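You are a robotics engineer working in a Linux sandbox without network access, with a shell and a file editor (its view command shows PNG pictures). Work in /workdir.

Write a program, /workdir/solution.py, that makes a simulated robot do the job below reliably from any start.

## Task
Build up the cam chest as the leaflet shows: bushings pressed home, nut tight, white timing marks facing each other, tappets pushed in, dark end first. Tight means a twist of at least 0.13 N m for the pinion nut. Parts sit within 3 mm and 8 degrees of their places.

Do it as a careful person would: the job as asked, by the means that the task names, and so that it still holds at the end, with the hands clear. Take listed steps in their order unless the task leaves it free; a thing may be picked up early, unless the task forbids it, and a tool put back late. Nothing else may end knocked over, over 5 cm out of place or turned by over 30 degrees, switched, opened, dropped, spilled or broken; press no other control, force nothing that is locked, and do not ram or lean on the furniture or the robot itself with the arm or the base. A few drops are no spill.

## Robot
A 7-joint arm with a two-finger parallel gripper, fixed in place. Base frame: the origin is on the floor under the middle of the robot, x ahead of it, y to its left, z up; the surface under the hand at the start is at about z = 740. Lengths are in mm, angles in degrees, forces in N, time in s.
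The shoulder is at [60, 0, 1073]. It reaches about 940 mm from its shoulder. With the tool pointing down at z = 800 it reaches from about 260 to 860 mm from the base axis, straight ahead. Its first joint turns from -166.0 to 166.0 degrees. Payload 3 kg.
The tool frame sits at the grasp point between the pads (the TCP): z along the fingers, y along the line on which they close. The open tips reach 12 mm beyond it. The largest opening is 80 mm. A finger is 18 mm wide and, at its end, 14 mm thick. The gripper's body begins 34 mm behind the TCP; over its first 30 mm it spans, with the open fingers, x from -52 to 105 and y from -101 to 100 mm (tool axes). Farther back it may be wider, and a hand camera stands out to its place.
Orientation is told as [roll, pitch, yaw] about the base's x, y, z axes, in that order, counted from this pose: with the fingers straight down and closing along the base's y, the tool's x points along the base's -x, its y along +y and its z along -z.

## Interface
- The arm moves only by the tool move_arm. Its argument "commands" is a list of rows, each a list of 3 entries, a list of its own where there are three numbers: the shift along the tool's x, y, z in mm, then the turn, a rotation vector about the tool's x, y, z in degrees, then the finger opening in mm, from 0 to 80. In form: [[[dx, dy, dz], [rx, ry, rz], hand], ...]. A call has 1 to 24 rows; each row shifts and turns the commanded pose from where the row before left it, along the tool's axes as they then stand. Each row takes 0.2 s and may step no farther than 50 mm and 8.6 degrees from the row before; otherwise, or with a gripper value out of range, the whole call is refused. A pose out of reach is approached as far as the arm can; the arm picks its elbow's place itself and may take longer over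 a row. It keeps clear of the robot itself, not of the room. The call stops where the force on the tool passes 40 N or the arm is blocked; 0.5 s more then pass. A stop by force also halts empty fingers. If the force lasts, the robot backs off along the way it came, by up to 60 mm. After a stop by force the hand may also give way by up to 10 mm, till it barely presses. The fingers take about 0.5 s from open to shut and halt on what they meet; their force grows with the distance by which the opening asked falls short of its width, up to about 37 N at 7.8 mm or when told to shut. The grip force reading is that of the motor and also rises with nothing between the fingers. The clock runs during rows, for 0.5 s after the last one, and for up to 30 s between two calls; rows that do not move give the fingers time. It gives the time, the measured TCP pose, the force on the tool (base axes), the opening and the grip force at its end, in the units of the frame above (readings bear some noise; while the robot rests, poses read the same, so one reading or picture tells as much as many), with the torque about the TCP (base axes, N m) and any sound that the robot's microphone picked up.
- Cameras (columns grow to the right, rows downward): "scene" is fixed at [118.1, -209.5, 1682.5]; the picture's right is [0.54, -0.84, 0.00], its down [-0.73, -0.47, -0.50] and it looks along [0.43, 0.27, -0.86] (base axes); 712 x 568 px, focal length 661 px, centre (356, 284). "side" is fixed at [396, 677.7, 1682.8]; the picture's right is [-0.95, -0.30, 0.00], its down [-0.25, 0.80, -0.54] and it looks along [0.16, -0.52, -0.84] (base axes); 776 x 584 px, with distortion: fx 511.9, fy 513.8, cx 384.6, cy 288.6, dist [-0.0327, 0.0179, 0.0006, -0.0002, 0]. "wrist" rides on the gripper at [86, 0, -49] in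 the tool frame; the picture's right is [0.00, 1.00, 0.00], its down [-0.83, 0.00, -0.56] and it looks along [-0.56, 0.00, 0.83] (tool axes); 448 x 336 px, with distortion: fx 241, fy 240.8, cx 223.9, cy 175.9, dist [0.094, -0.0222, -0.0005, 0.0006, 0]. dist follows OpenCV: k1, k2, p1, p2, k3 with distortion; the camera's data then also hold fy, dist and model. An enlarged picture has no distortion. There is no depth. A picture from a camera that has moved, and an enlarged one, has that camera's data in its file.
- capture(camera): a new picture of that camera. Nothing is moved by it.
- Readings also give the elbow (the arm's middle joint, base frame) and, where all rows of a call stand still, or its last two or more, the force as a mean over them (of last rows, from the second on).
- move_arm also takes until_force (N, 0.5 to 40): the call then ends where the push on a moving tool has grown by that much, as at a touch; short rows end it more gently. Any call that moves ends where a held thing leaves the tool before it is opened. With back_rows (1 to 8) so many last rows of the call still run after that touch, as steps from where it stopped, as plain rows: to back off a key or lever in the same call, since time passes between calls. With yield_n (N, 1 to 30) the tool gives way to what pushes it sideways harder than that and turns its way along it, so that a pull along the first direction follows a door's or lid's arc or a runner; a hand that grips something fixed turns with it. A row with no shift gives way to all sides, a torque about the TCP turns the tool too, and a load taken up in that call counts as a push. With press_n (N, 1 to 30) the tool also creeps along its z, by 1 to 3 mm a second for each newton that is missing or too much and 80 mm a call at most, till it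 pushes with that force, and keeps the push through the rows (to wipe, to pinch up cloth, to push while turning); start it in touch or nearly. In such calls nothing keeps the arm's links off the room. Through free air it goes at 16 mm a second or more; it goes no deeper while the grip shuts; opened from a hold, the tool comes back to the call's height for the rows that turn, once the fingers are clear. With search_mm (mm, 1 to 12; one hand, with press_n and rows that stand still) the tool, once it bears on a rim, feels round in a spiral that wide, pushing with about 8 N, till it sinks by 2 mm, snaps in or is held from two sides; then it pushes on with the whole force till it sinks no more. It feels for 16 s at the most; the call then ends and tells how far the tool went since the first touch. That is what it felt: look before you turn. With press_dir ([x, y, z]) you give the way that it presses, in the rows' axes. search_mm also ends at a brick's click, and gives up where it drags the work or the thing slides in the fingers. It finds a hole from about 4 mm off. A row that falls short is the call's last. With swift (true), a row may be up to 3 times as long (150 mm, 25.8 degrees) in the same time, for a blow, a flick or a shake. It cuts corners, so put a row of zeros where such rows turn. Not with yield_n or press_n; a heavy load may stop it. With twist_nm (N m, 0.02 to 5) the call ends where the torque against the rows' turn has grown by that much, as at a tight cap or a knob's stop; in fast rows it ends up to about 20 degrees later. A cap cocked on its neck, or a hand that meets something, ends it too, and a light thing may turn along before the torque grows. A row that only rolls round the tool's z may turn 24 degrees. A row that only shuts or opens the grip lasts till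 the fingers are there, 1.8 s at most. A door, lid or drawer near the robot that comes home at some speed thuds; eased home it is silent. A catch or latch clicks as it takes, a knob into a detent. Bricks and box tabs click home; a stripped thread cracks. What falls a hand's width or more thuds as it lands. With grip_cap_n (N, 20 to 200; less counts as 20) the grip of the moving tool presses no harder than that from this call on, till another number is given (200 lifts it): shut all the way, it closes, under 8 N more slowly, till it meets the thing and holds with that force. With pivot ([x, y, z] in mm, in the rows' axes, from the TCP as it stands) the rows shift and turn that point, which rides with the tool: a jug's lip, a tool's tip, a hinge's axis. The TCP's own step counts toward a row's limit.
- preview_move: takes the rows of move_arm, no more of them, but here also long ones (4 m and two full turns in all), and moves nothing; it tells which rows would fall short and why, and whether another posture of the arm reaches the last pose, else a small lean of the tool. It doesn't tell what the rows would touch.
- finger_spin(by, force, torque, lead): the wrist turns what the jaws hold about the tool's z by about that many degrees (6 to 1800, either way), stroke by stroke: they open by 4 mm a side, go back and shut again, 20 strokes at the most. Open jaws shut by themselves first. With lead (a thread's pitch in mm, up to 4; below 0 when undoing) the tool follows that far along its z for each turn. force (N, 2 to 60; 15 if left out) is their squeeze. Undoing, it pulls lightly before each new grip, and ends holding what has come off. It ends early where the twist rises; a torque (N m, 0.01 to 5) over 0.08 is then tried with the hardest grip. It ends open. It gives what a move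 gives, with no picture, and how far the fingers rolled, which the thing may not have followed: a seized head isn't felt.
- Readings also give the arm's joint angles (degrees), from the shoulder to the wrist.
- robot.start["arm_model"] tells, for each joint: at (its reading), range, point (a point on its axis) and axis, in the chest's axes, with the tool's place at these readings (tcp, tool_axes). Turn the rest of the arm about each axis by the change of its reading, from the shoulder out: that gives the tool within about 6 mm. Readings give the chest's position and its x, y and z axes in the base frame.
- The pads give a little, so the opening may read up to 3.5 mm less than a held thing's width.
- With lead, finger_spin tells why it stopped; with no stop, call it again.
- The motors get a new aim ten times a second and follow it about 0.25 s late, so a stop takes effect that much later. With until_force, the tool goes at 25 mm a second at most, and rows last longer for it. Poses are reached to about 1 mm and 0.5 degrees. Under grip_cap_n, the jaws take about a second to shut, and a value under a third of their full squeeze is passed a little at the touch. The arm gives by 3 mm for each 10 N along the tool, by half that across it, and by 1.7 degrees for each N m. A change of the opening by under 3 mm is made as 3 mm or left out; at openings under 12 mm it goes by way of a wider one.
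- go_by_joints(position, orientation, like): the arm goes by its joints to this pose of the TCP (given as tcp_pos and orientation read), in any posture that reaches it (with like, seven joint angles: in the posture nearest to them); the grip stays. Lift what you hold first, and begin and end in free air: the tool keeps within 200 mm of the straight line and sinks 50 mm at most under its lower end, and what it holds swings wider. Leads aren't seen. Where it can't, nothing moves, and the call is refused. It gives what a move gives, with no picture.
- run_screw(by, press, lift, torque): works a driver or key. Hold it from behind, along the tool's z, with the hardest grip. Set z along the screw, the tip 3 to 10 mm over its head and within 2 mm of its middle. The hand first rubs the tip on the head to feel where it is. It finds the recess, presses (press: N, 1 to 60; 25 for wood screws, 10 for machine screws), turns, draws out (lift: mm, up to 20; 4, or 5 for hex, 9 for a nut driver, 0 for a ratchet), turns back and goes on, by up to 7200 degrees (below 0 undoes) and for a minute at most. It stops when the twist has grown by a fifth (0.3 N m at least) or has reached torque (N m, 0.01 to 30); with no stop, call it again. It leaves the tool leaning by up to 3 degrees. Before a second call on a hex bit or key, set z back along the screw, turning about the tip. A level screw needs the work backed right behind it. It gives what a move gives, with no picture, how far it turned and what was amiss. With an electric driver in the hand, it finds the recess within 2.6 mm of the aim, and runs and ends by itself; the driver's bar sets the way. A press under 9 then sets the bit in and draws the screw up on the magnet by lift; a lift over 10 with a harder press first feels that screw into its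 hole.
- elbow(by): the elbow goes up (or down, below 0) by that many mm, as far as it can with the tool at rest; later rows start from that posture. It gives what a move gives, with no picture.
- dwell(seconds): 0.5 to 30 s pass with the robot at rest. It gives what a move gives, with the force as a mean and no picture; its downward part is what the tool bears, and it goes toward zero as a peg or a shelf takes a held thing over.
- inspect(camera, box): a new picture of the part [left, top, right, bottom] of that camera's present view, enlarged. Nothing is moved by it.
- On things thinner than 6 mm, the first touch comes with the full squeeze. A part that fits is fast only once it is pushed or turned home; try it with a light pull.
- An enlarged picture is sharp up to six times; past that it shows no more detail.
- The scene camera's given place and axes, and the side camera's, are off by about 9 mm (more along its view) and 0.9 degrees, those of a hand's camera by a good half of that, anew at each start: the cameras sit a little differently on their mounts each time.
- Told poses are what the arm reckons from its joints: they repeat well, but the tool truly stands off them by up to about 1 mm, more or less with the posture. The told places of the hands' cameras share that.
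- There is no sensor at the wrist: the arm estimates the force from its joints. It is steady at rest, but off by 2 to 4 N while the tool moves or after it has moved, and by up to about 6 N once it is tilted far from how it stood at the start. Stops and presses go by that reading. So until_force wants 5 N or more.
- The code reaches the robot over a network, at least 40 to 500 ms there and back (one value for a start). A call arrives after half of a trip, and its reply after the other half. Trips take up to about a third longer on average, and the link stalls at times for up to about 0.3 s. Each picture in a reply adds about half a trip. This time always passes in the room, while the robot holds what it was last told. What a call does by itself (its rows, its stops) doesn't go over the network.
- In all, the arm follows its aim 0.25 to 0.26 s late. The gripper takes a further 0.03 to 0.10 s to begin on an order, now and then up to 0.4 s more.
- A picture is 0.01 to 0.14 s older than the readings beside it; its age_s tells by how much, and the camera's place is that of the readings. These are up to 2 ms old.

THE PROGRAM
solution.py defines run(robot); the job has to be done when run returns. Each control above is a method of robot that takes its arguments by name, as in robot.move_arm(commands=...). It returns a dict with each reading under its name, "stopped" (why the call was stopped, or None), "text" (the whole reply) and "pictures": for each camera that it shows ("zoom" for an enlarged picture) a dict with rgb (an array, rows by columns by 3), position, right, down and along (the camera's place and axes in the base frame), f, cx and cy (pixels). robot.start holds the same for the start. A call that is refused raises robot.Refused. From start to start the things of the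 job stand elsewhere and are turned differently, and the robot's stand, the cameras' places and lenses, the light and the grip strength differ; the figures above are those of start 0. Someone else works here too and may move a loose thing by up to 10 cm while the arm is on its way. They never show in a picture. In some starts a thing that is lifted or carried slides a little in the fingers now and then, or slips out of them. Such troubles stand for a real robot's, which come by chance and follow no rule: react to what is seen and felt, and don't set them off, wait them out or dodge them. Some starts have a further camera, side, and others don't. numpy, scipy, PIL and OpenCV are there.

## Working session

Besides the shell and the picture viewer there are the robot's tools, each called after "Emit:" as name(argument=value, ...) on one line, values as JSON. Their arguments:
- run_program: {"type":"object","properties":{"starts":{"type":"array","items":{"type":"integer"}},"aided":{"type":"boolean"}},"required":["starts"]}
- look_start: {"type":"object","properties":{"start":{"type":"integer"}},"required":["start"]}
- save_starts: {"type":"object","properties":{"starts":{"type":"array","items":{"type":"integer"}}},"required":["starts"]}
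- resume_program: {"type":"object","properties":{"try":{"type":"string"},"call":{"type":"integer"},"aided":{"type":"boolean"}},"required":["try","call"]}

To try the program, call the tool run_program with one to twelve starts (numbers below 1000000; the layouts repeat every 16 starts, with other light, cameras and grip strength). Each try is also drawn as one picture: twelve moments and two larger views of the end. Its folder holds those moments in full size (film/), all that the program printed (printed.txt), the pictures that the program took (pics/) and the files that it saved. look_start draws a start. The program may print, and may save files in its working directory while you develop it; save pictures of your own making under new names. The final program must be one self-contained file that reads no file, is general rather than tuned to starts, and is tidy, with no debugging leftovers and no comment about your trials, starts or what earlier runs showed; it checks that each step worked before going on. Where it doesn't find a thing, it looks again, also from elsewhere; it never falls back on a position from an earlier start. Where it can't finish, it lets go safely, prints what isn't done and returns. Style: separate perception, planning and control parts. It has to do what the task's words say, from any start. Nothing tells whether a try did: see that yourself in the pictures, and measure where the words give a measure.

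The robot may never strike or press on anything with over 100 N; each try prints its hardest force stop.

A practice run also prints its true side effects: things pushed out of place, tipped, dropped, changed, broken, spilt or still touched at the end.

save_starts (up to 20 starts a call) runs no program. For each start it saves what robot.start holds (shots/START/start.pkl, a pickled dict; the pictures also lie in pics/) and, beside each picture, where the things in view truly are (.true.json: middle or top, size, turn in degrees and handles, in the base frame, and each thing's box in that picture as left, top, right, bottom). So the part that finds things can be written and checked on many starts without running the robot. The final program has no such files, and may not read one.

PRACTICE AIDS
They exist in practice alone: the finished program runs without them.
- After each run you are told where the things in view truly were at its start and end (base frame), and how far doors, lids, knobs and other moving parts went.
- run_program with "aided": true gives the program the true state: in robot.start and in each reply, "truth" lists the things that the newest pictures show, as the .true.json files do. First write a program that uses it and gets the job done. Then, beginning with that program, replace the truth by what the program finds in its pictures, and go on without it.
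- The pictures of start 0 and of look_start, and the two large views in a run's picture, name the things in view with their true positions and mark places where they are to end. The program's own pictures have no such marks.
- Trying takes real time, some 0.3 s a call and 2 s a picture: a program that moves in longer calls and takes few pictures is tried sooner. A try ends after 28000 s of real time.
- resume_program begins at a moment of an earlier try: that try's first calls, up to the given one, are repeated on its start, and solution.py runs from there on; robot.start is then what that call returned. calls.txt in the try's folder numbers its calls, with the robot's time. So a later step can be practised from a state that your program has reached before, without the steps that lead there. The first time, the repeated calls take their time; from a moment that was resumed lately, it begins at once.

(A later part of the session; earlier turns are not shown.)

```bash
cd /workdir; cat src/d_planning.py
```

```text
# ======================================================================================
# Planning
# ======================================================================================

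@dataclass(frozen=True)
class Grip:
    """How a sort of part is taken: across its axis at some height on it, or else by its two ends.

    Bites: how far the tips may reach past that point, best first. Leans: the angles between hand and axis with which it
    can be fitted. Sides: the headings that it offers, if not all. Slack: the tilt from which it rights itself when put down.
    Skew: how far the jaws are out of square with it till they shut.
    """

    height: float
    width: float
    bites: tuple
    leans: tuple = (0,)
    sides: tuple = ()
    slack: float = 0.0
    play: float = 8.0
    endwise: bool = False
    skew: float = 0.0

    @property
    def opening(self):
        return self.width + self.play

    @property
    def point(self):
        return self.height * EZ

    def tool_on(self, part, side, lean, bite):
        """The tool's pose for this grip. A leaning hand takes a low part with its lower corner."""
        R = part.pose.R @ yawed(side) @ turn(self.skew * EX) @ turn(lean * (EX if self.endwise else EY)) @ DOWN
        is_low = (part.pose.R @ self.point)[2] - part.kind.lowest(part.pose.R) < 8
        return Pose(part.pose @ self.point - R @ (-np.clip(10 * R[2, 0], -5, 5) * is_low, 0, FINGER_TIP - bite), R)

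    def makeshifts(self):
        """Narrower and skewed versions of the grip, for getting a part out of a tight spot."""
        return [replace(self, skew=skew, play=5 + abs(skew) / 3, bites=(7, 4, 2, 0.5)) for skew in (0, 12, -12, 24, -24)]

    def clamped(self, hold):
        """A part's pose in the tool's frame once the pads have centred it and squared it up."""
        contact, squared = hold @ self.point, unit(hold.axis * ((0, 1, 0) if self.endwise else (1, 0, 1)))
        return hold.turned(swing(hold.axis, squared), contact).shifted(-contact * EY)


GRIPS = {
    BUSHING: [Grip(15.6, 24.8, (9, 6, 4, 2.5, 0.5), slack=26), Grip(10, 19.5, (6, 2), slack=15, endwise=True)],
    WORM: [Grip(23, 25, (6, 4), slack=15), Grip(15.5, 30.5, (6, 2), slack=15, endwise=True)],
    PINION: [Grip(5, 30.5, (3.3, 2, 0.7), sides=tuple(80 + np.arange(22) * 180 / 11), slack=20),
             Grip(5, 9.5, (6, 2), slack=15, endwise=True)],
    NUT: [Grip(5.5, 16.6, (3.7, 2.5, 1), sides=tuple(range(0, 360, 15)), slack=20), Grip(5.5, 10.5, (5, 2), slack=15, endwise=True)],
    SHIM: [Grip(1.5, 25.3, (4, 0.5, -0.3), sides=tuple(range(0, 360, 10)), slack=25, play=6.7)],
    TAPPET: [Grip(37.5, 18.5, (9.7, 8, 5.5), leans=(90, -90)), Grip(18, 18.5, (8, 4)), Grip(58, 18.5, (8, 4))],
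    **dict.fromkeys(GEARS.values(), [Grip(63, 15.5, (9.5, 7, 5), leans=(0, 20, -20, 30, -30, 40, -40)),
                                     Grip(7, 14, (7, 4)), Grip(45, 56, (9, 5))]),
}


@dataclass
class Move:
    """Take a part with the tool at some pose, and let go of it at the target: in its place, or on the bench with some tilt."""

    part: Thing
    grip: Grip
    tool: Pose
    target: Pose = None
    tilt: float = None

    @property
    def hold(self):
        return self.tool.inverse() @ self.part.pose

    @property
    def bite(self):
        return FINGER_TIP - (self.hold @ self.grip.point)[2]

    @property
    def final(self):
        return self.tilt is None


def backed_off(tool):
    """The pose from which the fingers go in over a part."""
    return tool.shifted(-28 * tool.axis)


def cheapest(options):
    """The possible ones of some (cost, option) pairs, cheapest first."""
    return sorted((option for option in options if option[0] < np.inf), key=lambda option: option[0])


class Obstacles:
    """Boxes and tubes, stacked for measuring many distances at once."""

    def __init__(self, solids):
        frames, self.halves, self.radii = zip(*(solid.as_prism() for solid in solids))
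        self.places, self.axes = np.array([f.p for f in frames]), np.array([f.R for f in frames])
        self.halves, self.radii = np.array(self.halves), np.array(self.radii)

    def distances(self, points, chosen=slice(None)):
        """An array (solids, points)."""
        over = (np.abs((points - self.places[chosen, None]) @ self.axes[chosen]) - self.halves[chosen, None]).clip(0)
        return np.hypot((np.hypot(over[..., 0], over[..., 1]) - self.radii[chosen, None]).clip(0), over[..., 2])

    def gaps(self, points, within=40):
        """The gaps between a cloud of points and the solids near it."""
        middle = points.mean(0, keepdims=True)
        near = self.distances(middle)[:, 0] < norm(points - middle).max() + within
        return self.distances(points, near).min(1)


@cache
def finger_points(opening):
    return np.vstack([box.skin(4) for box in finger_boxes(opening)])


PAD_POINTS = Box((-8, 0, -6), (8, 0, FINGER_TIP - 1)).skin(2)
BODY_POINTS = np.vstack([box.skin(spacing) for box, spacing in zip(HAND_BODY, (8, 16, 10, 14, 11))])


def eye_at(eye, yaw, pitch):
    """The tool's pose that puts the hand camera at that place."""
    R = yawed(yaw) @ turn(pitch * EY) @ DOWN
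    return Pose(eye - R @ TOLD_CAMERA.p, R)


def looking_at(point, distance, yaw, pitch):
    pose = eye_at(point, yaw, pitch)
    return pose.shifted(-distance * pose.R @ TOLD_CAMERA.axis)


class Planner:
    """Chooses holds, places to put things down and routes that keep the hand and the arm clear of the scene."""

    HOVER = 200

    def __init__(self, kinematics, scene):
        self.kinematics, self.scene = kinematics, scene

    def hover(self, tool):
        """The pose over that one from which a held part clears all that is on the bench."""
        return tool.raised(max(0, self.scene.bench + self.HOVER - tool.p[2]))

    def bearing(self, place):
        return heading(place - self.kinematics.shoulder)

    def lookouts(self):
        """High poses from which to look for the chest, beginning where it is thought to be."""
        first = self.bearing(self.scene.chest.pose.p)
        middle = vec(*self.kinematics.shoulder[:2], self.scene.bench + 380)
        return [eye_at(middle + out * level(first + aside), first + aside, 12)
                for out in (400, 330) for aside in (0, -35, 35, -70, 70, -105, 105)]

    def chest_stations(self):
        chest = self.scene.chest.pose
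        return [looking_at(chest @ vec(10, 0, 60), distance, chest.yaw + yaw, pitch)
                for yaw, pitch, distance in ((0, 30, 300), (-80, 0, 240), (0, 0, 200), (90, 0, 240), (170, 0, 220), (160, 28, 300))]

    def survey_stations(self):
        """Poses that show the whole bench. For its far half the hand turns so that the camera is outermost."""
        chest, stations = self.scene.chest.pose, []
        for far, places in ((True, (0, 170, 320, 460)), (False, (490, 340, 170, 0, -170, -340, -490)), (True, (-460, -320, -170))):
            for eye in chest @ [(90 if far else -130, y, 340) for y in places]:
                bearing = self.bearing(eye)
                eye -= level(bearing) * max(0, norm((eye - self.kinematics.shoulder)[:2]) - (800 if far else 560))
                stations.append(eye_at(eye, bearing + 180, 30) if far else eye_at(eye, (bearing + chest.yaw) / 2, 24))
        return stations

    def stations_round(self, place, distance):
        """Poses with a clear view of a place, each from a side as unlike the earlier ones as can be."""
        obstacles, screens = Obstacles(self.scene.solids()), [solid for solid in self.scene.screens() if solid.distance(place) > 5]
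        stations = [looking_at(place, distance + more, self.bearing(place) + yaw, pitch)
                    for yaw in range(-90, 200, 30) for pitch, more in ((0, 30), (15, 0), (34, 0), (55, 30))]
        stations = [station for _, station in cheapest((self.cost(station, 80, obstacles), station) for station in stations)
                    if not any(solid.hides(place[None], station @ TOLD_CAMERA.p)[0] for solid in screens)]
        sights = []
        while stations:
            station = max(stations, key=lambda s: min([45] + [angle_between(s.R @ TOLD_CAMERA.axis, sight) for sight in sights]))
            stations.remove(station)
            sights.append(station.R @ TOLD_CAMERA.axis)
            yield station

    def arm_gap(self, joints, obstacles):
        """The least room round the hand's neck, the wrist and the forearm."""
        tool, points, _ = self.kinematics.forward(joints)
        balls = np.vstack([tool @ np.outer((-130, -170, -215), EZ), np.linspace(points[4], points[3], 5)])
        room = np.minimum(obstacles.distances(balls).min(0), balls[:, 2] - self.scene.bench)
        return (room - (50, 52, 65, 95, 90, 80, 80, 90)).min()

    def cost(self, tool, opening, obstacles):
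        """How awkward a pose of the hand is: infinite where it would touch something or is out of reach."""
        if tool.axis[2] > -0.4 or self.kinematics.is_too_far(tool):
            return np.inf
        fingers, body = tool @ finger_points(opening), tool @ BODY_POINTS
        if fingers[:, 2].min() < self.scene.bench + 0.7 or body[:, 2].min() < self.scene.bench + 6:
            return np.inf
        finger_gaps = obstacles.gaps(fingers) - 1
        if (finger_gaps < 0).any() or ((body_gaps := obstacles.gaps(body) - 6) < 0).any():
            return np.inf
        above = self.kinematics.solve(self.hover(tool))
        joints = self.kinematics.solve(tool, above)
        margin = min(self.kinematics.margin(above), self.kinematics.margin(joints)) - 3
        if margin < 0 or (arm_gap := self.arm_gap(joints, obstacles)) < 0:
            return np.inf
        tight = np.exp(-np.r_[finger_gaps / 3, body_gaps / 8, arm_gap / 20, margin / 10]).sum()
        return tight + angle_between(tool.axis, -EZ) / 30

    def pick_cost(self, move, obstacles):
        """Like `cost`, but the way in and the shutting fingers have to be clear too."""
        grip, tool = move.grip, move.tool
        cost = self.cost(tool, grip.opening, obstacles)
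        if cost == np.inf or (obstacles.gaps(tool @ finger_points(grip.width)) < 0.2).any():
            return np.inf
        own, hand = Obstacles(move.part.solids), tool @ np.vstack([finger_points(grip.opening), BODY_POINTS])
        if any(own.distances(hand - back * tool.axis).min() < 1.2 for back in (0, 6, 14)):
            return np.inf
        if any(own.distances(tool @ (PAD_POINTS + side * grip.width * EY)).min() > 0.8 for side in (0.5, -0.5)):
            return np.inf
        return cost + 0.2 * self.cost(backed_off(tool), grip.opening, obstacles)

    def picks(self, part, grip, leans, obstacles, every_side=False):
        """The costs and ways to pick a part up with these leans, best first."""
        found = []
        for lean in leans:
            sides = [side for side in grip.sides or heading(part.pose.R[2]) + np.arange(0, 360, 10)
                     if grip.tool_on(part, side, lean, 0).axis[2] < -0.4]
            for rank, bite in enumerate(grip.bites):
                moves = [Move(part, grip, grip.tool_on(part, side, lean, bite)) for side in sides]
                options = cheapest((self.pick_cost(move, obstacles) + 1.5 * rank + abs(lean) / 60, move) for move in moves)
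                found += options if every_side else options[:1]
        return cheapest(found)

    def best_goal(self, step, hold, grip, obstacles):
        """The goal of a step that a part in this hold is best brought to, or None."""
        options = cheapest((self.cost(goal.shifted(goal.axis) @ hold.inverse(), grip.opening, obstacles), goal) for goal in step.goals)
        return options[0][1] if options else None

    def free_spots(self, obstacles, count=3):
        """Roomy places on the bench that are easy to reach."""
        spots = self.scene.chest.pose @ np.array(list(itertools.product(range(-190, 151, 20), range(-330, 431, 20), [0])))
        reach = norm((spots - self.kinematics.shoulder)[:, :2])
        worth = obstacles.distances(spots + 10 * EZ).min(0).clip(0, 110) - 0.3 * (np.abs(reach - 500) - 70).clip(0)
        found = []
        for _ in range(count):
            found.append(spots[worth.argmax()])
            worth[norm(spots - found[-1]) < 90] = -np.inf
        return found

    def put_downs(self, move, tilt, spots, obstacles):
        """The costs and ways to end a move on one of the spots, so that the part settles with that tilt."""
        kind, grip, hold = move.part.kind, move.grip, move.hold
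        pitches = sorted(range(-60, 61), key=abs)
        misses = [abs(angle_between(turn(pitch * EY) @ DOWN @ hold.axis, EZ) - tilt) for pitch in pitches]
        options = {next(((pitch, miss) for pitch, miss in zip(pitches, misses) if miss <= 0.6 + share * grip.slack), None)
                   for share in (0, 0.4, 0.7, 1)} - {None}
        found = []
        for (pitch, miss), spot, yaw in itertools.product(options, spots, range(0, 360, 30)):
            R = yawed(yaw) @ turn(pitch * EY) @ DOWN @ hold.R
            target = Pose(spot - R @ kind.middle * (1, 1, 0) + (0.5 - kind.lowest(R)) * EZ, R)
            found.append((self.cost(target @ hold.inverse(), grip.opening, obstacles) + miss / 12, replace(move, target=target, tilt=tilt)))
        return cheapest(found)

    def fitting(self, part, step, obstacles):
        """A move that takes a part straight to its place in a step, or None."""
        grip = GRIPS[part.kind][0]
        for lean in grip.leans if step else ():
            for _, move in self.picks(part.ways_round()[0], grip, [lean], obstacles, every_side=len(step.spins) == 1):
                if goal := self.best_goal(step, move.hold, grip, obstacles):
                    return replace(move, target=goal)
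        return None

    def next_move(self, part, step=None, ignored=None):
        """The next move on a part's way to its place in a step, or without a step to a free spot. None if there is none."""
        kind, obstacles = part.kind, Obstacles(self.scene.solids(but=(part, ignored)))
        spots = self.free_spots(obstacles)

        @cache
        def all_picks(thing, grip):
            leans = (90, -90) if grip.endwise else range(-180, 180, 15 if grip.skew else 5)
            return cheapest(pick for way in thing.ways_round() for pick in self.picks(way, grip, leans, obstacles))

        def shifts(thing, grip, tilt):
            options = ([(cost + more, shift) for more, shift in self.put_downs(move, tilt, spots, obstacles)]
                       for cost, move in all_picks(thing, grip))
            return [move for _, move in cheapest(sum(itertools.islice(filter(None, options), 5), []))]

        def standing_up(thing):
            return next(iter(shifts(thing, GRIPS[kind][0], kind.tilts[0])), None)

        def laying_down(thing):
            for move in (move for grip in GRIPS[kind] for move in shifts(thing, grip, kind.tilts[:2][-1])[:8]):
                laid = Thing(kind, settled(kind, move.target, move.tilt))
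                if self.fitting(laid, step, obstacles) or standing_up(laid):
                    return move
            return None

        def fetching(thing):
            tilts = (angle_between(thing.pose.axis, EZ), *kind.tilts[:2])
            grips = (grip for looser in zip(*map(Grip.makeshifts, GRIPS[kind])) for grip in looser)
            return next((move for grip in grips for tilt in tilts for move in shifts(thing, grip, tilt)), None)

        topples = GRIPS[kind][0].slack == 0 and part.pose.axis[2] < 0.9
        first, second = (laying_down, standing_up) if topples else (standing_up, laying_down)
        return self.fitting(part, step, obstacles) or first(part) or second(part) or fetching(part)

    def moves(self, step):
        """Moves for a step, or None for each that is impossible: straight ones, then by way of the bench, then of neighbours."""
        parts = sorted(self.scene.loose_ones(step.kind), key=lambda part: norm(part.middle - self.kinematics.shoulder))
        yield from (self.fitting(part, step, Obstacles(self.scene.solids(but=[part]))) for part in parts)
        yield from (self.next_move(part, step) for part in parts)
        for part in parts:
            for other in sorted(self.scene.loose, key=lambda other: norm(other.middle - part.middle))[1:4]:
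                if norm(other.middle - part.middle) < 170 and self.next_move(part, step, ignored=other):
                    yield self.next_move(other)

    def plan(self, step):
        return next(filter(None, self.moves(step)), None)

    def is_clear(self, start, end, opening, load, obstacles):
        """Whether the joints can go straight from one posture to another."""
        for joints in np.linspace(start, end, 2 + int(np.abs(end - start).max() / 5))[1:]:
            hand = self.kinematics.forward(joints)[0] @ np.vstack([finger_points(opening)[::3], BODY_POINTS[::3], *load])
            if (obstacles.gaps(hand) < 12).any() or hand[:, 2].min() < self.scene.bench + 60 or self.arm_gap(joints, obstacles) < 0:
                return False
        return True

    def route(self, joints, goal, opening, load=()):
        """Poses with their postures by way of which the arm gets to a goal, or None."""
        obstacles = Obstacles(self.scene.solids())

        def drawn_in(pose):
            out = (pose.p - self.kinematics.shoulder) * (1, 1, 0)
            place = pose.p - out + unit(out) * np.clip(norm(out), 400, 500)
            return Pose((*place[:2], self.scene.bench + 330), swing(pose.axis, -EZ) @ pose.R)

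        here = self.kinematics.forward(joints)[0]
        for stops in ([], [drawn_in(goal)], [drawn_in(here)], [drawn_in(here), drawn_in(goal)],
                      [here.raised(150), drawn_in(goal)], [drawn_in(here), goal.raised(150)]):
            postures = [joints] + [self.kinematics.solve(pose) for pose in (*stops, goal)]
            if (all(self.kinematics.margin(posture) > 1 for posture in postures[1:])
                    and all(self.is_clear(a, b, opening, load, obstacles) for a, b in itertools.pairwise(postures))):
                return list(zip((*stops, goal), postures[1:]))
        return None


def settled(kind, pose, tilt):
    """Where a part that is let go of just over the bench comes to rest with that tilt."""
    R = swing(pose.axis, yawed(heading(pose.axis)) @ turn(tilt * EY) @ EZ) @ pose.R
    return Pose(pose.p, R).raised(kind.lowest(pose.R) - 0.5 - kind.lowest(R))


@dataclass
class Step:
    """One part to be fitted: its home, how far it slides into it, and how far short of home it is let go of."""

    name: str
    kind: Kind
    home: Pose
    stroke: float
    short: float = 0.0
    spins: tuple = tuple(range(0, 360, 10))

    @property
    def goals(self):
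        return [self.home @ Pose(self.short * EZ, yawed(spin)) for spin in self.spins]

    def mouth(self, goal):
        """The pose just outside the part's place from which it slides to a goal."""
        return goal.shifted((self.stroke - self.short + 3) * goal.axis)


def leaflet_steps(chest):
    """The job in the leaflet's order, for a chest at that pose."""
    def over(place, height):
        return chest @ Pose(place + height * EZ)

    seats, shaft = Chest.SEATS, Chest.SHAFT
    guide = Pose((-10.6, 0, Chest.GUIDE_HEIGHT), turn(-90 * EY))
    return [*(Step(f"{name} bushing", BUSHING, over(seat.p, 28.6), 11.4, short=0.8) for name, seat in seats.items()),
            Step("worm", WORM, over(shaft, 40), 55),
            Step("pinion", PINION, over(shaft, 71), 24, spins=(0,)),
            Step("nut", NUT, over(shaft, 81), 14, short=8.5),
            *(Step(gear.name, gear, over(seats[name].p, 31), 17.6, spins=(0,)) for name, gear in GEARS.items()),
            *(Step(f"{name} shim", SHIM, over(seat.p, 81), 22.5, short=5) for name, seat in seats.items()),
            *(Step(f"{name} tappet", TAPPET, chest @ seat @ guide, 50, short=25) for name, seat in seats.items())]


NUT_LEAD, NUT_TORQUE = 1.25, 0.2
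NUDGES = [Pose(aside * level(way), yawed(spin)) for aside, way, spin in (
    (0, 0, 0), (0, 0, 4), (0, 0, -4), (0.8, 0, 0), (0.8, 180, 0), (0.8, 90, 2), (0.8, 270, -2), (0, 0, 8), (0, 0, -8),
    *((1.6, way, 0) for way in range(30, 360, 60)))]
```

```bash
cd /workdir; cat src/e_control.py src/f_job.py
```

```text
# ======================================================================================
# Control
# ======================================================================================

class Mishap(Exception):
    """Something didn't go as planned."""


class Arm:
    """The robot's controls, in terms of poses. `aim` follows the commanded pose, from which the rows count."""

    def __init__(self, robot):
        self.robot, self.reading = robot, robot.start
        self.lens, self.mount = robot.start["pictures"]["wrist"], Mount()
        self.aim, self.asked_opening = self.pose, 80.0

    @property
    def pose(self):
        return Pose(self.reading["tcp_pos"], Rotation.from_euler("xyz", self.reading["orientation"], degrees=True).as_matrix() @ DOWN)

    @property
    def joints(self):
        return np.array(self.reading["joint angles"], float)

    @property
    def opening(self):
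        return self.reading["opening"]

    def call(self, control, aim=None, **arguments):
        """Works a control that should end at some aim. False if the call was stopped."""
        try:
            self.reading = getattr(self.robot, control)(**arguments)
        except self.robot.Refused as refusal:
            raise Mishap(f"the robot refused a move: {refusal}") from None
        self.aim = self.pose if self.reading["stopped"] or aim is None else aim.towards(self.pose, 0.25)
        return not self.reading["stopped"]

    def follow(self, goal, step, **guards):
        """Goes straight towards a pose, by rows of at most that many mm. False if it was stopped on the way."""
        start = self.aim
        count = int(max(norm(goal.p - start.p) / step, norm(turn_of(start.R.T @ goal.R)) / 6)) + 1
        for first in range(0, count, 24):
            poses = [start.towards(goal, (i + 1) / count) for i in range(first, min(count, first + 24))]
            rows = [[a.local(b.p).tolist(), turn_of(a.R.T @ b.R).tolist(), self.asked_opening]
                    for a, b in itertools.pairwise([self.aim, *poses])]
            if not self.call("move_arm", poses[-1], commands=rows, **guards):
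                return False
        return True

    def line(self, goal, step=30):
        """Goes straight to a pose through free air."""
        if not self.follow(goal, step):
            raise Mishap(f"the arm was stopped: {self.reading['stopped']}")

    def feel(self, goal, step=1.2, force=7):
        """Goes slowly towards a pose till it touches something. Gives the distance that is left."""
        way = unit(goal.p - self.aim.p)
        arrived = self.follow(goal, step, until_force=force)
        left = (goal.p - self.pose.p) @ way
        if not arrived:
            self.aim = goal.shifted(-left * way)
        return left

    def settle(self, goal):
        """Repeats an aim till the arm, which sticks a little, is at just that height."""
        for _ in range(5):
            if abs(self.pose.p[2] - goal.p[2]) > 0.45:
                self.line(goal)

    def jump(self, pose, joints):
        orientation = Rotation.from_matrix(pose.R @ DOWN).as_euler("xyz", degrees=True)
        if not self.call("go_by_joints", pose, position=pose.p.tolist(), orientation=orientation.tolist(), like=joints.tolist()):
            raise Mishap(f"the arm was stopped: {self.reading['stopped']}")

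    def set_opening(self, opening):
        if opening != self.asked_opening:
            self.asked_opening = float(opening)
            self.line(self.aim)

    def spin(self, by, torque, lead):
        """Screws on what is between the fingers. True once it holds that torque."""
        self.call("finger_spin", by=by, force=25, torque=torque, lead=lead)
        self.asked_opening = self.opening
        return "rose to the torque" in self.reading["text"]

    def zoom(self, pixel, factor):
        """An enlarged picture round that pixel of the hand camera."""
        size = vec(*self.lens["rgb"].shape[1::-1])
        half = size / 2 / factor
        middle = np.clip(pixel, half, size - half)
        reply = self.robot.inspect(camera="wrist", box=np.r_[middle - half, middle + half].tolist())
        return View(reply["pictures"]["zoom"], self.mount, self.opening)

    def view(self, point, width):
        """A picture that shows about so many mm round a point."""
        local = (self.pose @ TOLD_CAMERA @ self.mount.error).local(point)
        flat = cv2.projectPoints(local[None], np.zeros(3), np.zeros(3), np.eye(3), self.lens.get("dist"))[0].ravel()
        factor = self.lens["rgb"].shape[1] / self.lens["f"] * local[2] / width
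        return self.zoom(vec(self.lens["cx"], self.lens["cy"]) + self.lens["f"] * flat, np.clip(factor, 1.15, 6))

    def close_up(self, part):
        return self.view(part.middle, 45 + 1.7 * max(part.kind.length, 2 * part.kind.radius))

    def quarters(self):
        """The hand camera's whole view, in four enlarged pictures."""
        rows, columns = self.lens["rgb"].shape[:2]
        return [self.zoom(corner, 1.85) for corner in itertools.product((0, columns), (0, rows))]


class Worker:
    """Moves the arm about the scene."""

    def __init__(self, arm, planner):
        self.arm, self.planner, self.scene = arm, planner, planner.scene

    def travel(self, goal, load=()):
        """Goes through free air to a pose, with the elbow up."""
        route = self.planner.route(self.arm.joints, goal, round(self.arm.opening), load)
        if route is None:
            raise Mishap("there is no clear way to the next pose")
        for pose, joints in route:
            self.arm.jump(pose, joints)

    def reaches(self, goal):
        try:
            self.travel(goal)
        except Mishap:
            return False
        return True

    def rise(self):
        self.arm.line(self.planner.hover(self.arm.aim))


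class Scout(Worker):
    """Carries the camera round the bench and keeps the scene up to date."""

    def find_chest(self):
        for station in self.planner.lookouts():
            if self.reaches(station):
                view = self.arm.zoom((0, 0), 1)
                if pose := spot_chest(self.scene.chest.kind, view, self.scene.bench):
                    return pose
        raise Mishap("the cam chest can't be seen")

    def measure_chest(self):
        """Finds the chest's exact pose and the camera's mount. Gives the views that it took for this."""
        chest, mount = self.scene.chest, self.arm.mount
        chest.pose = self.find_chest()
        views, sightings = [], []
        for station in self.planner.chest_stations():
            if self.reaches(station):
                wide = self.arm.view(chest.pose @ vec(10, 0, 60), 500)
                sightings.append((wide, spot_chest(chest.kind, wide, self.scene.bench)))
                views += [self.arm.view(chest.pose @ vec(10, y, 60), 210) for y in (-60, 60)]
        rough = calibrate_roughly(chest.kind, chest.pose, [sighting for sighting in sightings if sighting[1]], mount)
        chest.pose, support = calibrate(chest.kind, rough, views, mount)
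        if support < 0.5:
            raise Mishap("the cam chest can't be measured")
        balance_white(chest.kind, chest.pose, views, mount)
        return views

    def sweep_bench(self):
        return [view for station in self.planner.survey_stations() if self.reaches(station) for view in self.arm.quarters()]

    def survey(self):
        chest = self.scene.chest
        close, views = self.measure_chest(), self.sweep_bench()
        chest.pose, _ = calibrate(chest.kind, chest.pose, close + views, self.arm.mount)
        self.scene.find_fixtures(views)
        self.take_stock(views)

    def look_round(self, place, wide=False):
        """Views of a place from three sides."""
        stations = (station for station in self.planner.stations_round(place, 280 if wide else 220) if self.reaches(station))
        self.arm.set_opening(80)
        return [view for _ in itertools.islice(stations, 3) for view in (self.arm.quarters() if wide else [self.arm.view(place, 170)])]

    def take_stock(self, views):
        """Looks for the missing parts in the views, and from close by where these leave a doubt."""
        visited = []
        for part in Finder(self.scene, views).take_stock():
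            if self.scene.missing(part.kind) and len(visited) < 5 and all(norm(part.middle - place) > 30 for place in visited):
                visited.append(part.middle)
                Finder(self.scene, self.look_round(part.middle)).take_stock()

    def search(self, kind, place=None):
        """Looks for a missing part: round a place first, then all over the bench."""
        missing = self.scene.missing(kind)
        for wide in (False, True):
            if place is not None and self.scene.missing(kind) == missing:
                self.take_stock(self.look_round(place, wide))
        if self.scene.missing(kind) == missing:
            self.take_stock(self.sweep_bench())

    def sees_home(self, part):
        """Whether a part is in its place, as seen from here or else from three other sides."""
        return (self.scene.is_home(part, [self.arm.close_up(part)])
                or self.scene.is_home(part, self.look_round(part.pose @ (part.kind.length * EZ))))


class Fitter(Worker):
    """Handles the parts. `move` is the one that it works on, `hold` the part's pose in the tool's frame while it is held,
    and `place` where the part was last known to be free."""

    move = hold = place = None

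    @property
    def held(self):
        return Thing(self.move.part.kind, self.arm.pose @ self.hold)

    def carry(self, goal):
        self.travel(self.planner.hover(goal), [self.hold @ solid.skin(10) for solid in self.move.part.kind.solids])

    def look_at(self, part):
        view = self.arm.close_up(part)
        if not self.scene.still_there(part, view):
            raise Mishap(f"the {part.kind.name} isn't where it was")
        return view

    def gauge(self, tool, opening):
        """Feels for a shim's top with the fingertips. Gives the pose in which they clasp it, but not what it lies on."""
        arm = self.arm
        arm.set_opening(18)
        arm.line(tool.raised(7), 6)
        if not 2 < arm.feel(tool.raised(-3), 0.7, 6) < 8:
            raise Mishap("the shim can't be felt")
        top = arm.pose.p[2] - tool.p[2]
        arm.line(tool.raised(top + 4), 3)
        arm.set_opening(opening)
        return tool.raised(top - 2)

    def pick(self, move):
        """Takes a part, after a last look at it from above and from close by."""
        arm, part, grip = self.arm, move.part, move.grip
        self.move, self.place = move, part.middle
        self.travel(self.planner.hover(backed_off(move.tool)))
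        arm.set_opening(grip.opening)
        above = self.look_at(part)
        arm.line(backed_off(move.tool))
        seen = self.scene.refit(part, [above, self.look_at(part)])
        tool = move.tool.shifted(seen.pose @ grip.point - part.pose @ grip.point)
        is_fine = part.kind is SHIM and move.bite < 1 and angle_between(tool.axis, -seen.pose.axis) < 3
        if is_fine:
            tool = self.gauge(tool, grip.opening)
        if arm.feel(tool, 3) > 2 and arm.feel(tool) > 2:
            raise Mishap(f"the fingers met something on the way to the {part.kind.name}")
        if is_fine:
            arm.settle(tool)
        arm.set_opening(0)
        if abs(arm.opening - grip.width) > 3.5:
            raise Mishap(f"the fingers shut to {arm.opening} mm on the {part.kind.name}")
        self.move, self.hold = replace(move, part=seen, tool=tool), grip.clamped(arm.pose.inverse() @ seen.pose)
        arm.line(arm.aim.raised(22), 6)
        self.rise()
        self.check_hold()

    def has_slipped(self):
        """Whether the fingers have shut on nothing. The part is then to be looked for under them."""
        if self.hold and self.arm.opening < self.move.grip.width / 2:
            self.hold, self.place = None, vec(*self.held.middle[:2], self.scene.bench + 20)
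        return self.hold is None

    def check_hold(self):
        """Sees how the part sits in the fingers now. Gives how far its leading end has moved in them."""
        if self.has_slipped():
            raise Mishap(f"the {self.move.part.kind.name} slipped out of the fingers")
        before, view = self.hold, self.arm.close_up(self.held)
        self.hold = sight_in_hand(self.held.kind, before, self.move.grip.point, view, self.scene.screens() + self.scene.parts_solids())
        return norm(self.hold.p - before.p)

    def release(self):
        self.place, self.hold = self.held.middle, None
        self.arm.set_opening(self.move.grip.opening)
        self.arm.line(self.arm.aim.shifted(-24 * self.arm.aim.axis), 8)

    def put_down(self, target):
        """Sets the held part down at a pose on the bench or on a tray."""
        self.carry(target @ self.hold.inverse())
        self.check_hold()
        tool = target @ self.hold.inverse()
        self.arm.line(tool.raised(24))
        self.arm.feel(tool)
        self.release()
        self.rise()

    def back_out(self):
        """After a mishap, ends with the hand empty and high. A part that is still held goes back to where it was,
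        and failing that it is let go of on whatever is under it."""
        arm = self.arm
        for attempt in range(4):
            try:
                arm.line(arm.aim)
                if self.has_slipped():
                    arm.set_opening(max(arm.asked_opening, min(80, arm.opening + 6)))
                elif attempt > 1:
                    arm.feel(arm.aim.raised(self.scene.bench - arm.aim.p[2]), 3)
                    self.release()
                arm.line(arm.aim.raised(24), 8)
                self.rise()
                if self.hold:
                    self.put_down(self.move.part.pose.raised(0.5))
                return
            except Mishap as mishap:
                print(f"While backing out, {mishap}")
        raise Mishap("the hand can't get clear")

    def offer(self, step):
        """Brings the held part to the mouth of its place. Gives the goal that it is lined up with."""
        obstacles = Obstacles(self.scene.solids())
        for _ in range(3):
            goal = self.planner.best_goal(step, self.hold, self.move.grip, obstacles)
            if goal is None:
                break
            mouth = step.mouth(goal)
            self.carry(mouth @ self.hold.inverse())
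            self.arm.line(mouth.raised(25) @ self.hold.inverse())
            if self.check_hold() < 2:
                if self.arm.feel(mouth @ self.hold.inverse(), 5, 10) > 5 and self.arm.feel(mouth @ self.hold.inverse()) > 5:
                    raise Mishap(f"something is in the {step.kind.name}'s way")
                return goal
            self.rise()
        raise Mishap(f"the {step.kind.name} sits badly in the fingers")

    def ease_in(self, goal):
        """Slides the held part along its axis to a goal. Where it catches, it is eased off and tried a little aside."""
        left = self.arm.feel(goal @ self.hold.inverse())
        for nudge in NUDGES:
            if left < 1.5 or self.has_slipped():
                return
            tool = goal @ nudge @ self.hold.inverse()
            self.arm.line(tool.shifted((left + 2) * goal.axis), 1.5)
            left = self.arm.feel(tool)

    def slide_in(self, step):
        for _ in range(3):
            goal = self.offer(step)
            mouth = self.arm.aim
            self.ease_in(goal)
            self.check_hold()
            if goal.local(self.held.pose.p)[2] < 3:
                return
            self.arm.line(mouth, 4)
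            self.rise()
        raise Mishap(f"the {step.kind.name} doesn't go in")

    def press_bushing(self, step):
        """Presses on the flange with the tips of the fingers."""
        arm = self.arm
        top = Pose(step.home @ ((BUSHING.length + FINGER_TIP) * EZ), swing(arm.aim.axis, -EZ) @ arm.aim.R)
        arm.set_opening(12)
        for force in (30, 36):
            arm.line(top.raised(6), 4)
            arm.feel(top.raised(-17), 1, force)
            if arm.pose.p[2] < top.p[2] + 1.5 and "snap" in arm.reading.get("heard", ""):
                return
        if arm.pose.p[2] > top.p[2] + 1.5:
            raise Mishap("the bushing doesn't go home")

    def tighten_nut(self, step):
        """Spins the nut down its thread, with the fingers following it, till it is tight."""
        arm = self.arm
        seated = step.home @ ((FINGER_TIP + 6) * EZ)
        self.place, self.hold = step.home.p, None
        arm.spin(720, NUT_TORQUE, NUT_LEAD)
        stops = 0
        for _ in range(8):
            arm.feel(Pose(seated, swing(arm.aim.axis, -EZ) @ arm.aim.R))
            stops = stops + 1 if arm.spin(900, NUT_TORQUE, 0.1) else 0
            if stops == 2:
                return
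        raise Mishap("the nut doesn't get tight")

    def push_tappet(self, step):
        """Pushes on the tappet's end with the side of the shut fingers till it meets its cam."""
        arm, out = self.arm, step.home.axis
        end = hand_down(step.home @ ((TAPPET.length + 9) * EZ) + 6 * EZ, heading(-out))
        start = end.shifted((step.short + 10) * out)
        arm.line(start.raised(24), 15)
        arm.set_opening(0)
        if arm.feel(start, 4) < 3:
            for _ in range(2):
                arm.feel(end.shifted(-6 * out), 1.5, 8)
            arm.line(arm.aim.shifted(14 * out))

    def fit(self, step):
        self.slide_in(step)
        if step.kind is NUT:
            self.tighten_nut(step)
        else:
            self.release()
        if step.kind is BUSHING:
            self.press_bushing(step)
        if step.kind is TAPPET:
            self.push_tappet(step)
        self.rise()


# ======================================================================================
# The job
# ======================================================================================

BENCH_GUESS = 740.0
MOVES_PER_STEP = 9


def make_move(move, step, scout, fitter):
    """Carries a move out. True if it has brought the step's part home."""
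    try:
        fitter.pick(move)
        if not move.final:
            fitter.put_down(move.target)
            return False
        fitter.fit(step)
        if not scout.sees_home(Thing(step.kind, step.home)):
            raise Mishap("it isn't seen in its place")
        return True
    except Mishap as mishap:
        print(f"{step.name}: {mishap}")
        fitter.back_out()
        return False


def do_step(step, scout, fitter):
    scene = scout.scene
    for _ in range(MOVES_PER_STEP):
        if not scene.loose_ones(step.kind):
            scout.search(step.kind)
        move = scout.planner.plan(step)
        if move is None:
            raise Mishap(f"no {step.kind.name} can be {'reached' if scene.loose_ones(step.kind) else 'found'}")
        scene.forget(move.part)
        if make_move(move, step, scout, fitter):
            scene.fitted.append(Thing(step.kind, step.home))
            return
        scout.search(move.part.kind, fitter.place)
    raise Mishap(f"the {step.name} has been tried too often")


def run(robot):
    arm, scene = Arm(robot), Scene(guess_chest(robot.start["pictures"]["scene"], BENCH_GUESS))
    planner = Planner(Kinematics(robot.start), scene)
    scout, fitter = Scout(arm, planner), Fitter(arm, planner)
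    try:
        scout.survey()
        for step in leaflet_steps(scene.chest.pose):
            do_step(step, scout, fitter)
        print("The cam chest is built up.")
    except Mishap as mishap:
        undone = [step.name for step in leaflet_steps(scene.chest.pose)[len(scene.fitted):]]
        print(f"Stopped, as {mishap}. Not done: {', '.join(undone)}.")
```

```bash
cd /workdir; cat build.sh; ls dev; cat dev/lib.py; cat dev/t17.py; cat dev/t16.py; cat dev/two.sh; cat dev/ed.py
```

```text
#!/bin/bash
# build.sh [dev files...]  -> solution.py
cd /workdir; cat src/[a-f]_*.py "$@" > solution.py; python3 -m py_compile solution.py; rm -rf __pycache__
ba.pkl
base0.py
cal.pkl
ctl0.py
dbg.py
ed.py
go_on.py
lg.sh
lib.py
m1.py
m10.py
m2.py
m3.py
m4.py
m5.py
m6.py
m7.py
m8.py
m9.py
meas.py
mont.py
par5.pkl
scene0.pkl
scene1.pkl
scene10.pkl
scene11.pkl
scene12.pkl
scene13.pkl
scene14.pkl
scene15.pkl
scene2.pkl
scene3.pkl
scene4.pkl
scene5.pkl
scene6.pkl
scene7.pkl
scene8.pkl
scene9.pkl
show.py
sum.sh
t1.py
t10.py
t11.py
t12.py
t13.py
t14.py
t15.py
t16.py
t17.py
t18.py
t19.py
t2.py
t20.py
t21.py
t22.py
t23.py
t24.py
t25.py
t26.py
t27.py
t28.py
t29.py
t3.py
t30.py
t4.py
t5.py
t6.py
t7.py
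t8.py
t9.py
two.sh
v1.py
v2.py
v3.py
v4.py
v5.py
v6.py
v7.py
x0.py
x_1.py
x_shim.py
x_survey.py
import glob,pickle,time,json,sys,os
for f in sorted(glob.glob('/workdir/src/[a-z]*.py')): exec(compile(open(f).read(),f,'exec'))
from mont import mont
np.set_printoptions(suppress=True,precision=2,linewidth=160)
SURV=sorted(glob.glob('/workdir/runs/00[678]_start*'),key=lambda r:int(r.split('start')[1])%16)
def load(run):
    D=pickle.load(open(run+'/log.pkl','rb')); m=Mount(); m.error=Pose(*D['mount'])
    Vs=[View(l['pic'],m,l['opening']) for l in D['log']]
    for v,l in zip(Vs,D['log']): v.tag=l['tag']
    cp=Pose(*D['chest'])
    if run in SURV: C=pickle.load(open('/workdir/dev/cal.pkl','rb'))[SURV.index(run)]; cp=Pose(*C['chest']); m.error=Pose(*C['mount']); balance_white(Chest(),cp,[v for v in Vs if v.tag=='cal'],m)
    return Vs,D['log'],cp,m
def mosaic(Vs,cp,z,res,X=(-330,400),Y=(-560,600)):
    xs=np.arange(X[1],X[0],-res); ys=np.arange(Y[1],Y[0],-res)
    P=cp@np.stack([*np.meshgrid(xs,ys,indexing='ij'),np.full((len(xs),len(ys)),z)],-1)
    out=np.zeros(P.shape,np.uint8); best=np.full(P.shape[:2],1e9)
    for v in Vs:
        uv=v.project(P); d=norm((P-v.camera.p)[...,:2]); l=v.camera.local(P)
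        ok=v.shows(uv)&(d<best)&~((l[...,1]/l[...,2]>.3)&(np.abs(l[...,0]/l[...,2])>.27))
        im=cv2.remap(v.rgb,uv.astype(np.float32),None,cv2.INTER_LINEAR); out[ok]=im[ok]; best[ok]=d[ok]
    return out
def overlay(v,things,k=1,crop=None,col=(0,255,255)):
    im=cv2.resize(v.rgb,None,fx=k,fy=k,interpolation=cv2.INTER_CUBIC)
    for t in things:
        for u,w in ((v.trace(t.kind,t.pose)[1]+.5)*k-.5).round().astype(int): im[w,u]=col
    if crop:
        c=((v.project(things[0].middle)+.5)*k).astype(int); im=cv2.getRectSubPix(im,(crop,crop),(float(c[0])+.5,float(c[1])+.5))
    return im
KINDS={k.name:k for k in [*GEARS.values(),BUSHING,WORM,PINION,NUT,SHIM,TAPPET]}
FIX={f.name:f for f in [LEAFLET,*TRAYS]}
def load_scene(k):
    D=pickle.load(open(f'/workdir/dev/scene{k}.pkl','rb')); sc=Scene(Thing(Chest(),Pose(*D['chest'])))
    sc.fixtures=[Thing(FIX[n],Pose(p,R)) for n,p,R in D['fix']]; sc.loose=[sc.at_rest(Thing(KINDS[n],Pose(p,R))) for n,p,R in D['loose']]
    return sc
def load_run(run):
    D=pickle.load(open(sorted(glob.glob(f"/workdir/runs/{run}*"),key=len)[0]+'/log.pkl','rb')); m=Mount(); m.error=Pose(*D['mount']); m.white=D['white']; Vs=[]
    for i,l in enumerate(D['log']):
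        p,R=l['told']; v=View(dict(rgb=cv2.imdecode(l['jpg'],1),position=p,right=R[:,0],down=R[:,1],along=R[:,2],f=l['f'],cx=l['centre'][0]+.5,cy=l['centre'][1]+.5),m,l['opening']); v.n=i; v.call=l['call']; Vs.append(v)
    return Vs,D['ev']
def th(t): return Thing({**KINDS,**FIX}[t[0]],Pose(t[1],t[2]),t[3])
def scn(D):
    sc=Scene(Thing(Chest(),Pose(*D['chest']))); sc.fixtures,sc.loose,sc.fitted=([th(t) for t in D[k]] for k in('fix','loose','fitted')); return sc
from lib import *
K=Kinematics(pickle.load(open('/workdir/shots/1/start.pkl','rb')))
def desc(T,cp): return 't%d y%d'%(angle_between(T.axis,-EZ),wrap(heading(swing(T.axis,-EZ)@-T.R[:,0])-cp.yaw))
for k in map(int,sys.argv[1:]):
    sc=load_scene(k); P=Planner(K,sc); cp=sc.chest.pose; t00=time.time(); n=0
    for st in leaflet_steps(cp):
        log=[]; t=time.time()
        for i in range(5 if sc.loose_ones(st.kind) else 0):
            mv=P.plan(st); n+=1
            if not mv: log.append('FAIL'); break
            sc.forget(mv.part); lean=heading(mv.hold.axis[[2,0]]*(-1,1))
            log.append('END'*mv.grip.endwise+'%s%s t%d[%s lean%d bite%.1f -> %s %s]'%(mv.part.kind.name[:4],cp.local(mv.part.middle).round()[:2],angle_between(mv.part.pose.axis,EZ),desc(mv.tool,cp),round(lean),12-(mv.hold@(mv.grip.point))[2],desc(mv.target@mv.hold.inverse(),cp),'' if mv.final else '%s t%d'%(cp.local(mv.target.p)[:2].round(),angle_between(mv.target.axis,EZ))))
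            if mv.final: break
            sc.loose.append(Thing(mv.part.kind,settled(mv.part.kind,mv.target,mv.tilt)))
        if len(log)>2 or 'FAIL' in log or time.time()-t>8 or (st.kind in (TAPPET,SHIM) and (len(log)>1 or angle_between(mv.tool.axis,-EZ)>3)) or os.environ.get('ALL'): print('  ',k,st.name,*log,'%.1fs'%(time.time()-t),flush=True)
        sc.fitted.append(Thing(st.kind,st.home))
    print('L',k,'moves',n,'cpu',round(time.time()-t00))
from lib import *
cv2.setNumThreads(1)
for k in map(int,sys.argv[1:]):
    Vs,L,cp,m=load(SURV[k]); S=[v for v in Vs if v.tag=='survey']; sc=Scene(Thing(Chest(),cp)); t0=time.time()
    sc.find_fixtures(S); t1=time.time(); n=len(sc.loose)
    D=Finder(sc,S).take_stock()
    f=lambda p:'%s(%d,%d,%d t%d %.2f)'%(p.kind.name[:4],*cp.local(p.middle),angle_between(p.pose.axis,EZ),p.support)
    print(k,'t %d %d'%(t1-t0,time.time()-t1),'fix',[round(x.support,2) for x in sc.fixtures],'slots',n,'%.2f'%min(p.support for p in sc.loose[:n]),'missing',[kk.name for kk in NEEDED if sc.missing(kk)],*[f(p) for p in D if sc.missing(p.kind)][:4],'weakest',f(min(sc.loose[n:],key=lambda p:p.support)),flush=True)
    pickle.dump(dict(chest=(cp.p,cp.R),fix=[(x.kind.name,x.pose.p,x.pose.R) for x in sc.fixtures],loose=[(x.kind.name,x.pose.p,x.pose.R) for x in sc.loose],doubt=[(x.kind.name,x.pose.p,x.pose.R) for x in D if sc.missing(x.kind)]),open(f'scene{k}.pkl','wb'))
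#!/bin/bash
# two.sh "args1" "args2"
cd /workdir/dev; (OMP_NUM_THREADS=1 timeout 570 python3 -u $1 > /tmp/a.txt 2>&1 &  OMP_NUM_THREADS=1 timeout 570 python3 -u $2 > /tmp/b.txt 2>&1; wait); cat /tmp/a.txt /tmp/b.txt | sed -E 's/ +/ /g; s/\[ /[/g' | cut -c1-${3:-200}
def sub(f,a,b):
    s=open(f).read(); assert s.count(a)==1,(f,a,s.count(a)); open(f,'w').write(s.replace(a,b))
A,B,C,D,E,F=('/workdir/src/'+n for n in('a_geometry.py','b_drawings.py','c_perception.py','d_planning.py','e_control.py','f_job.py'))
```

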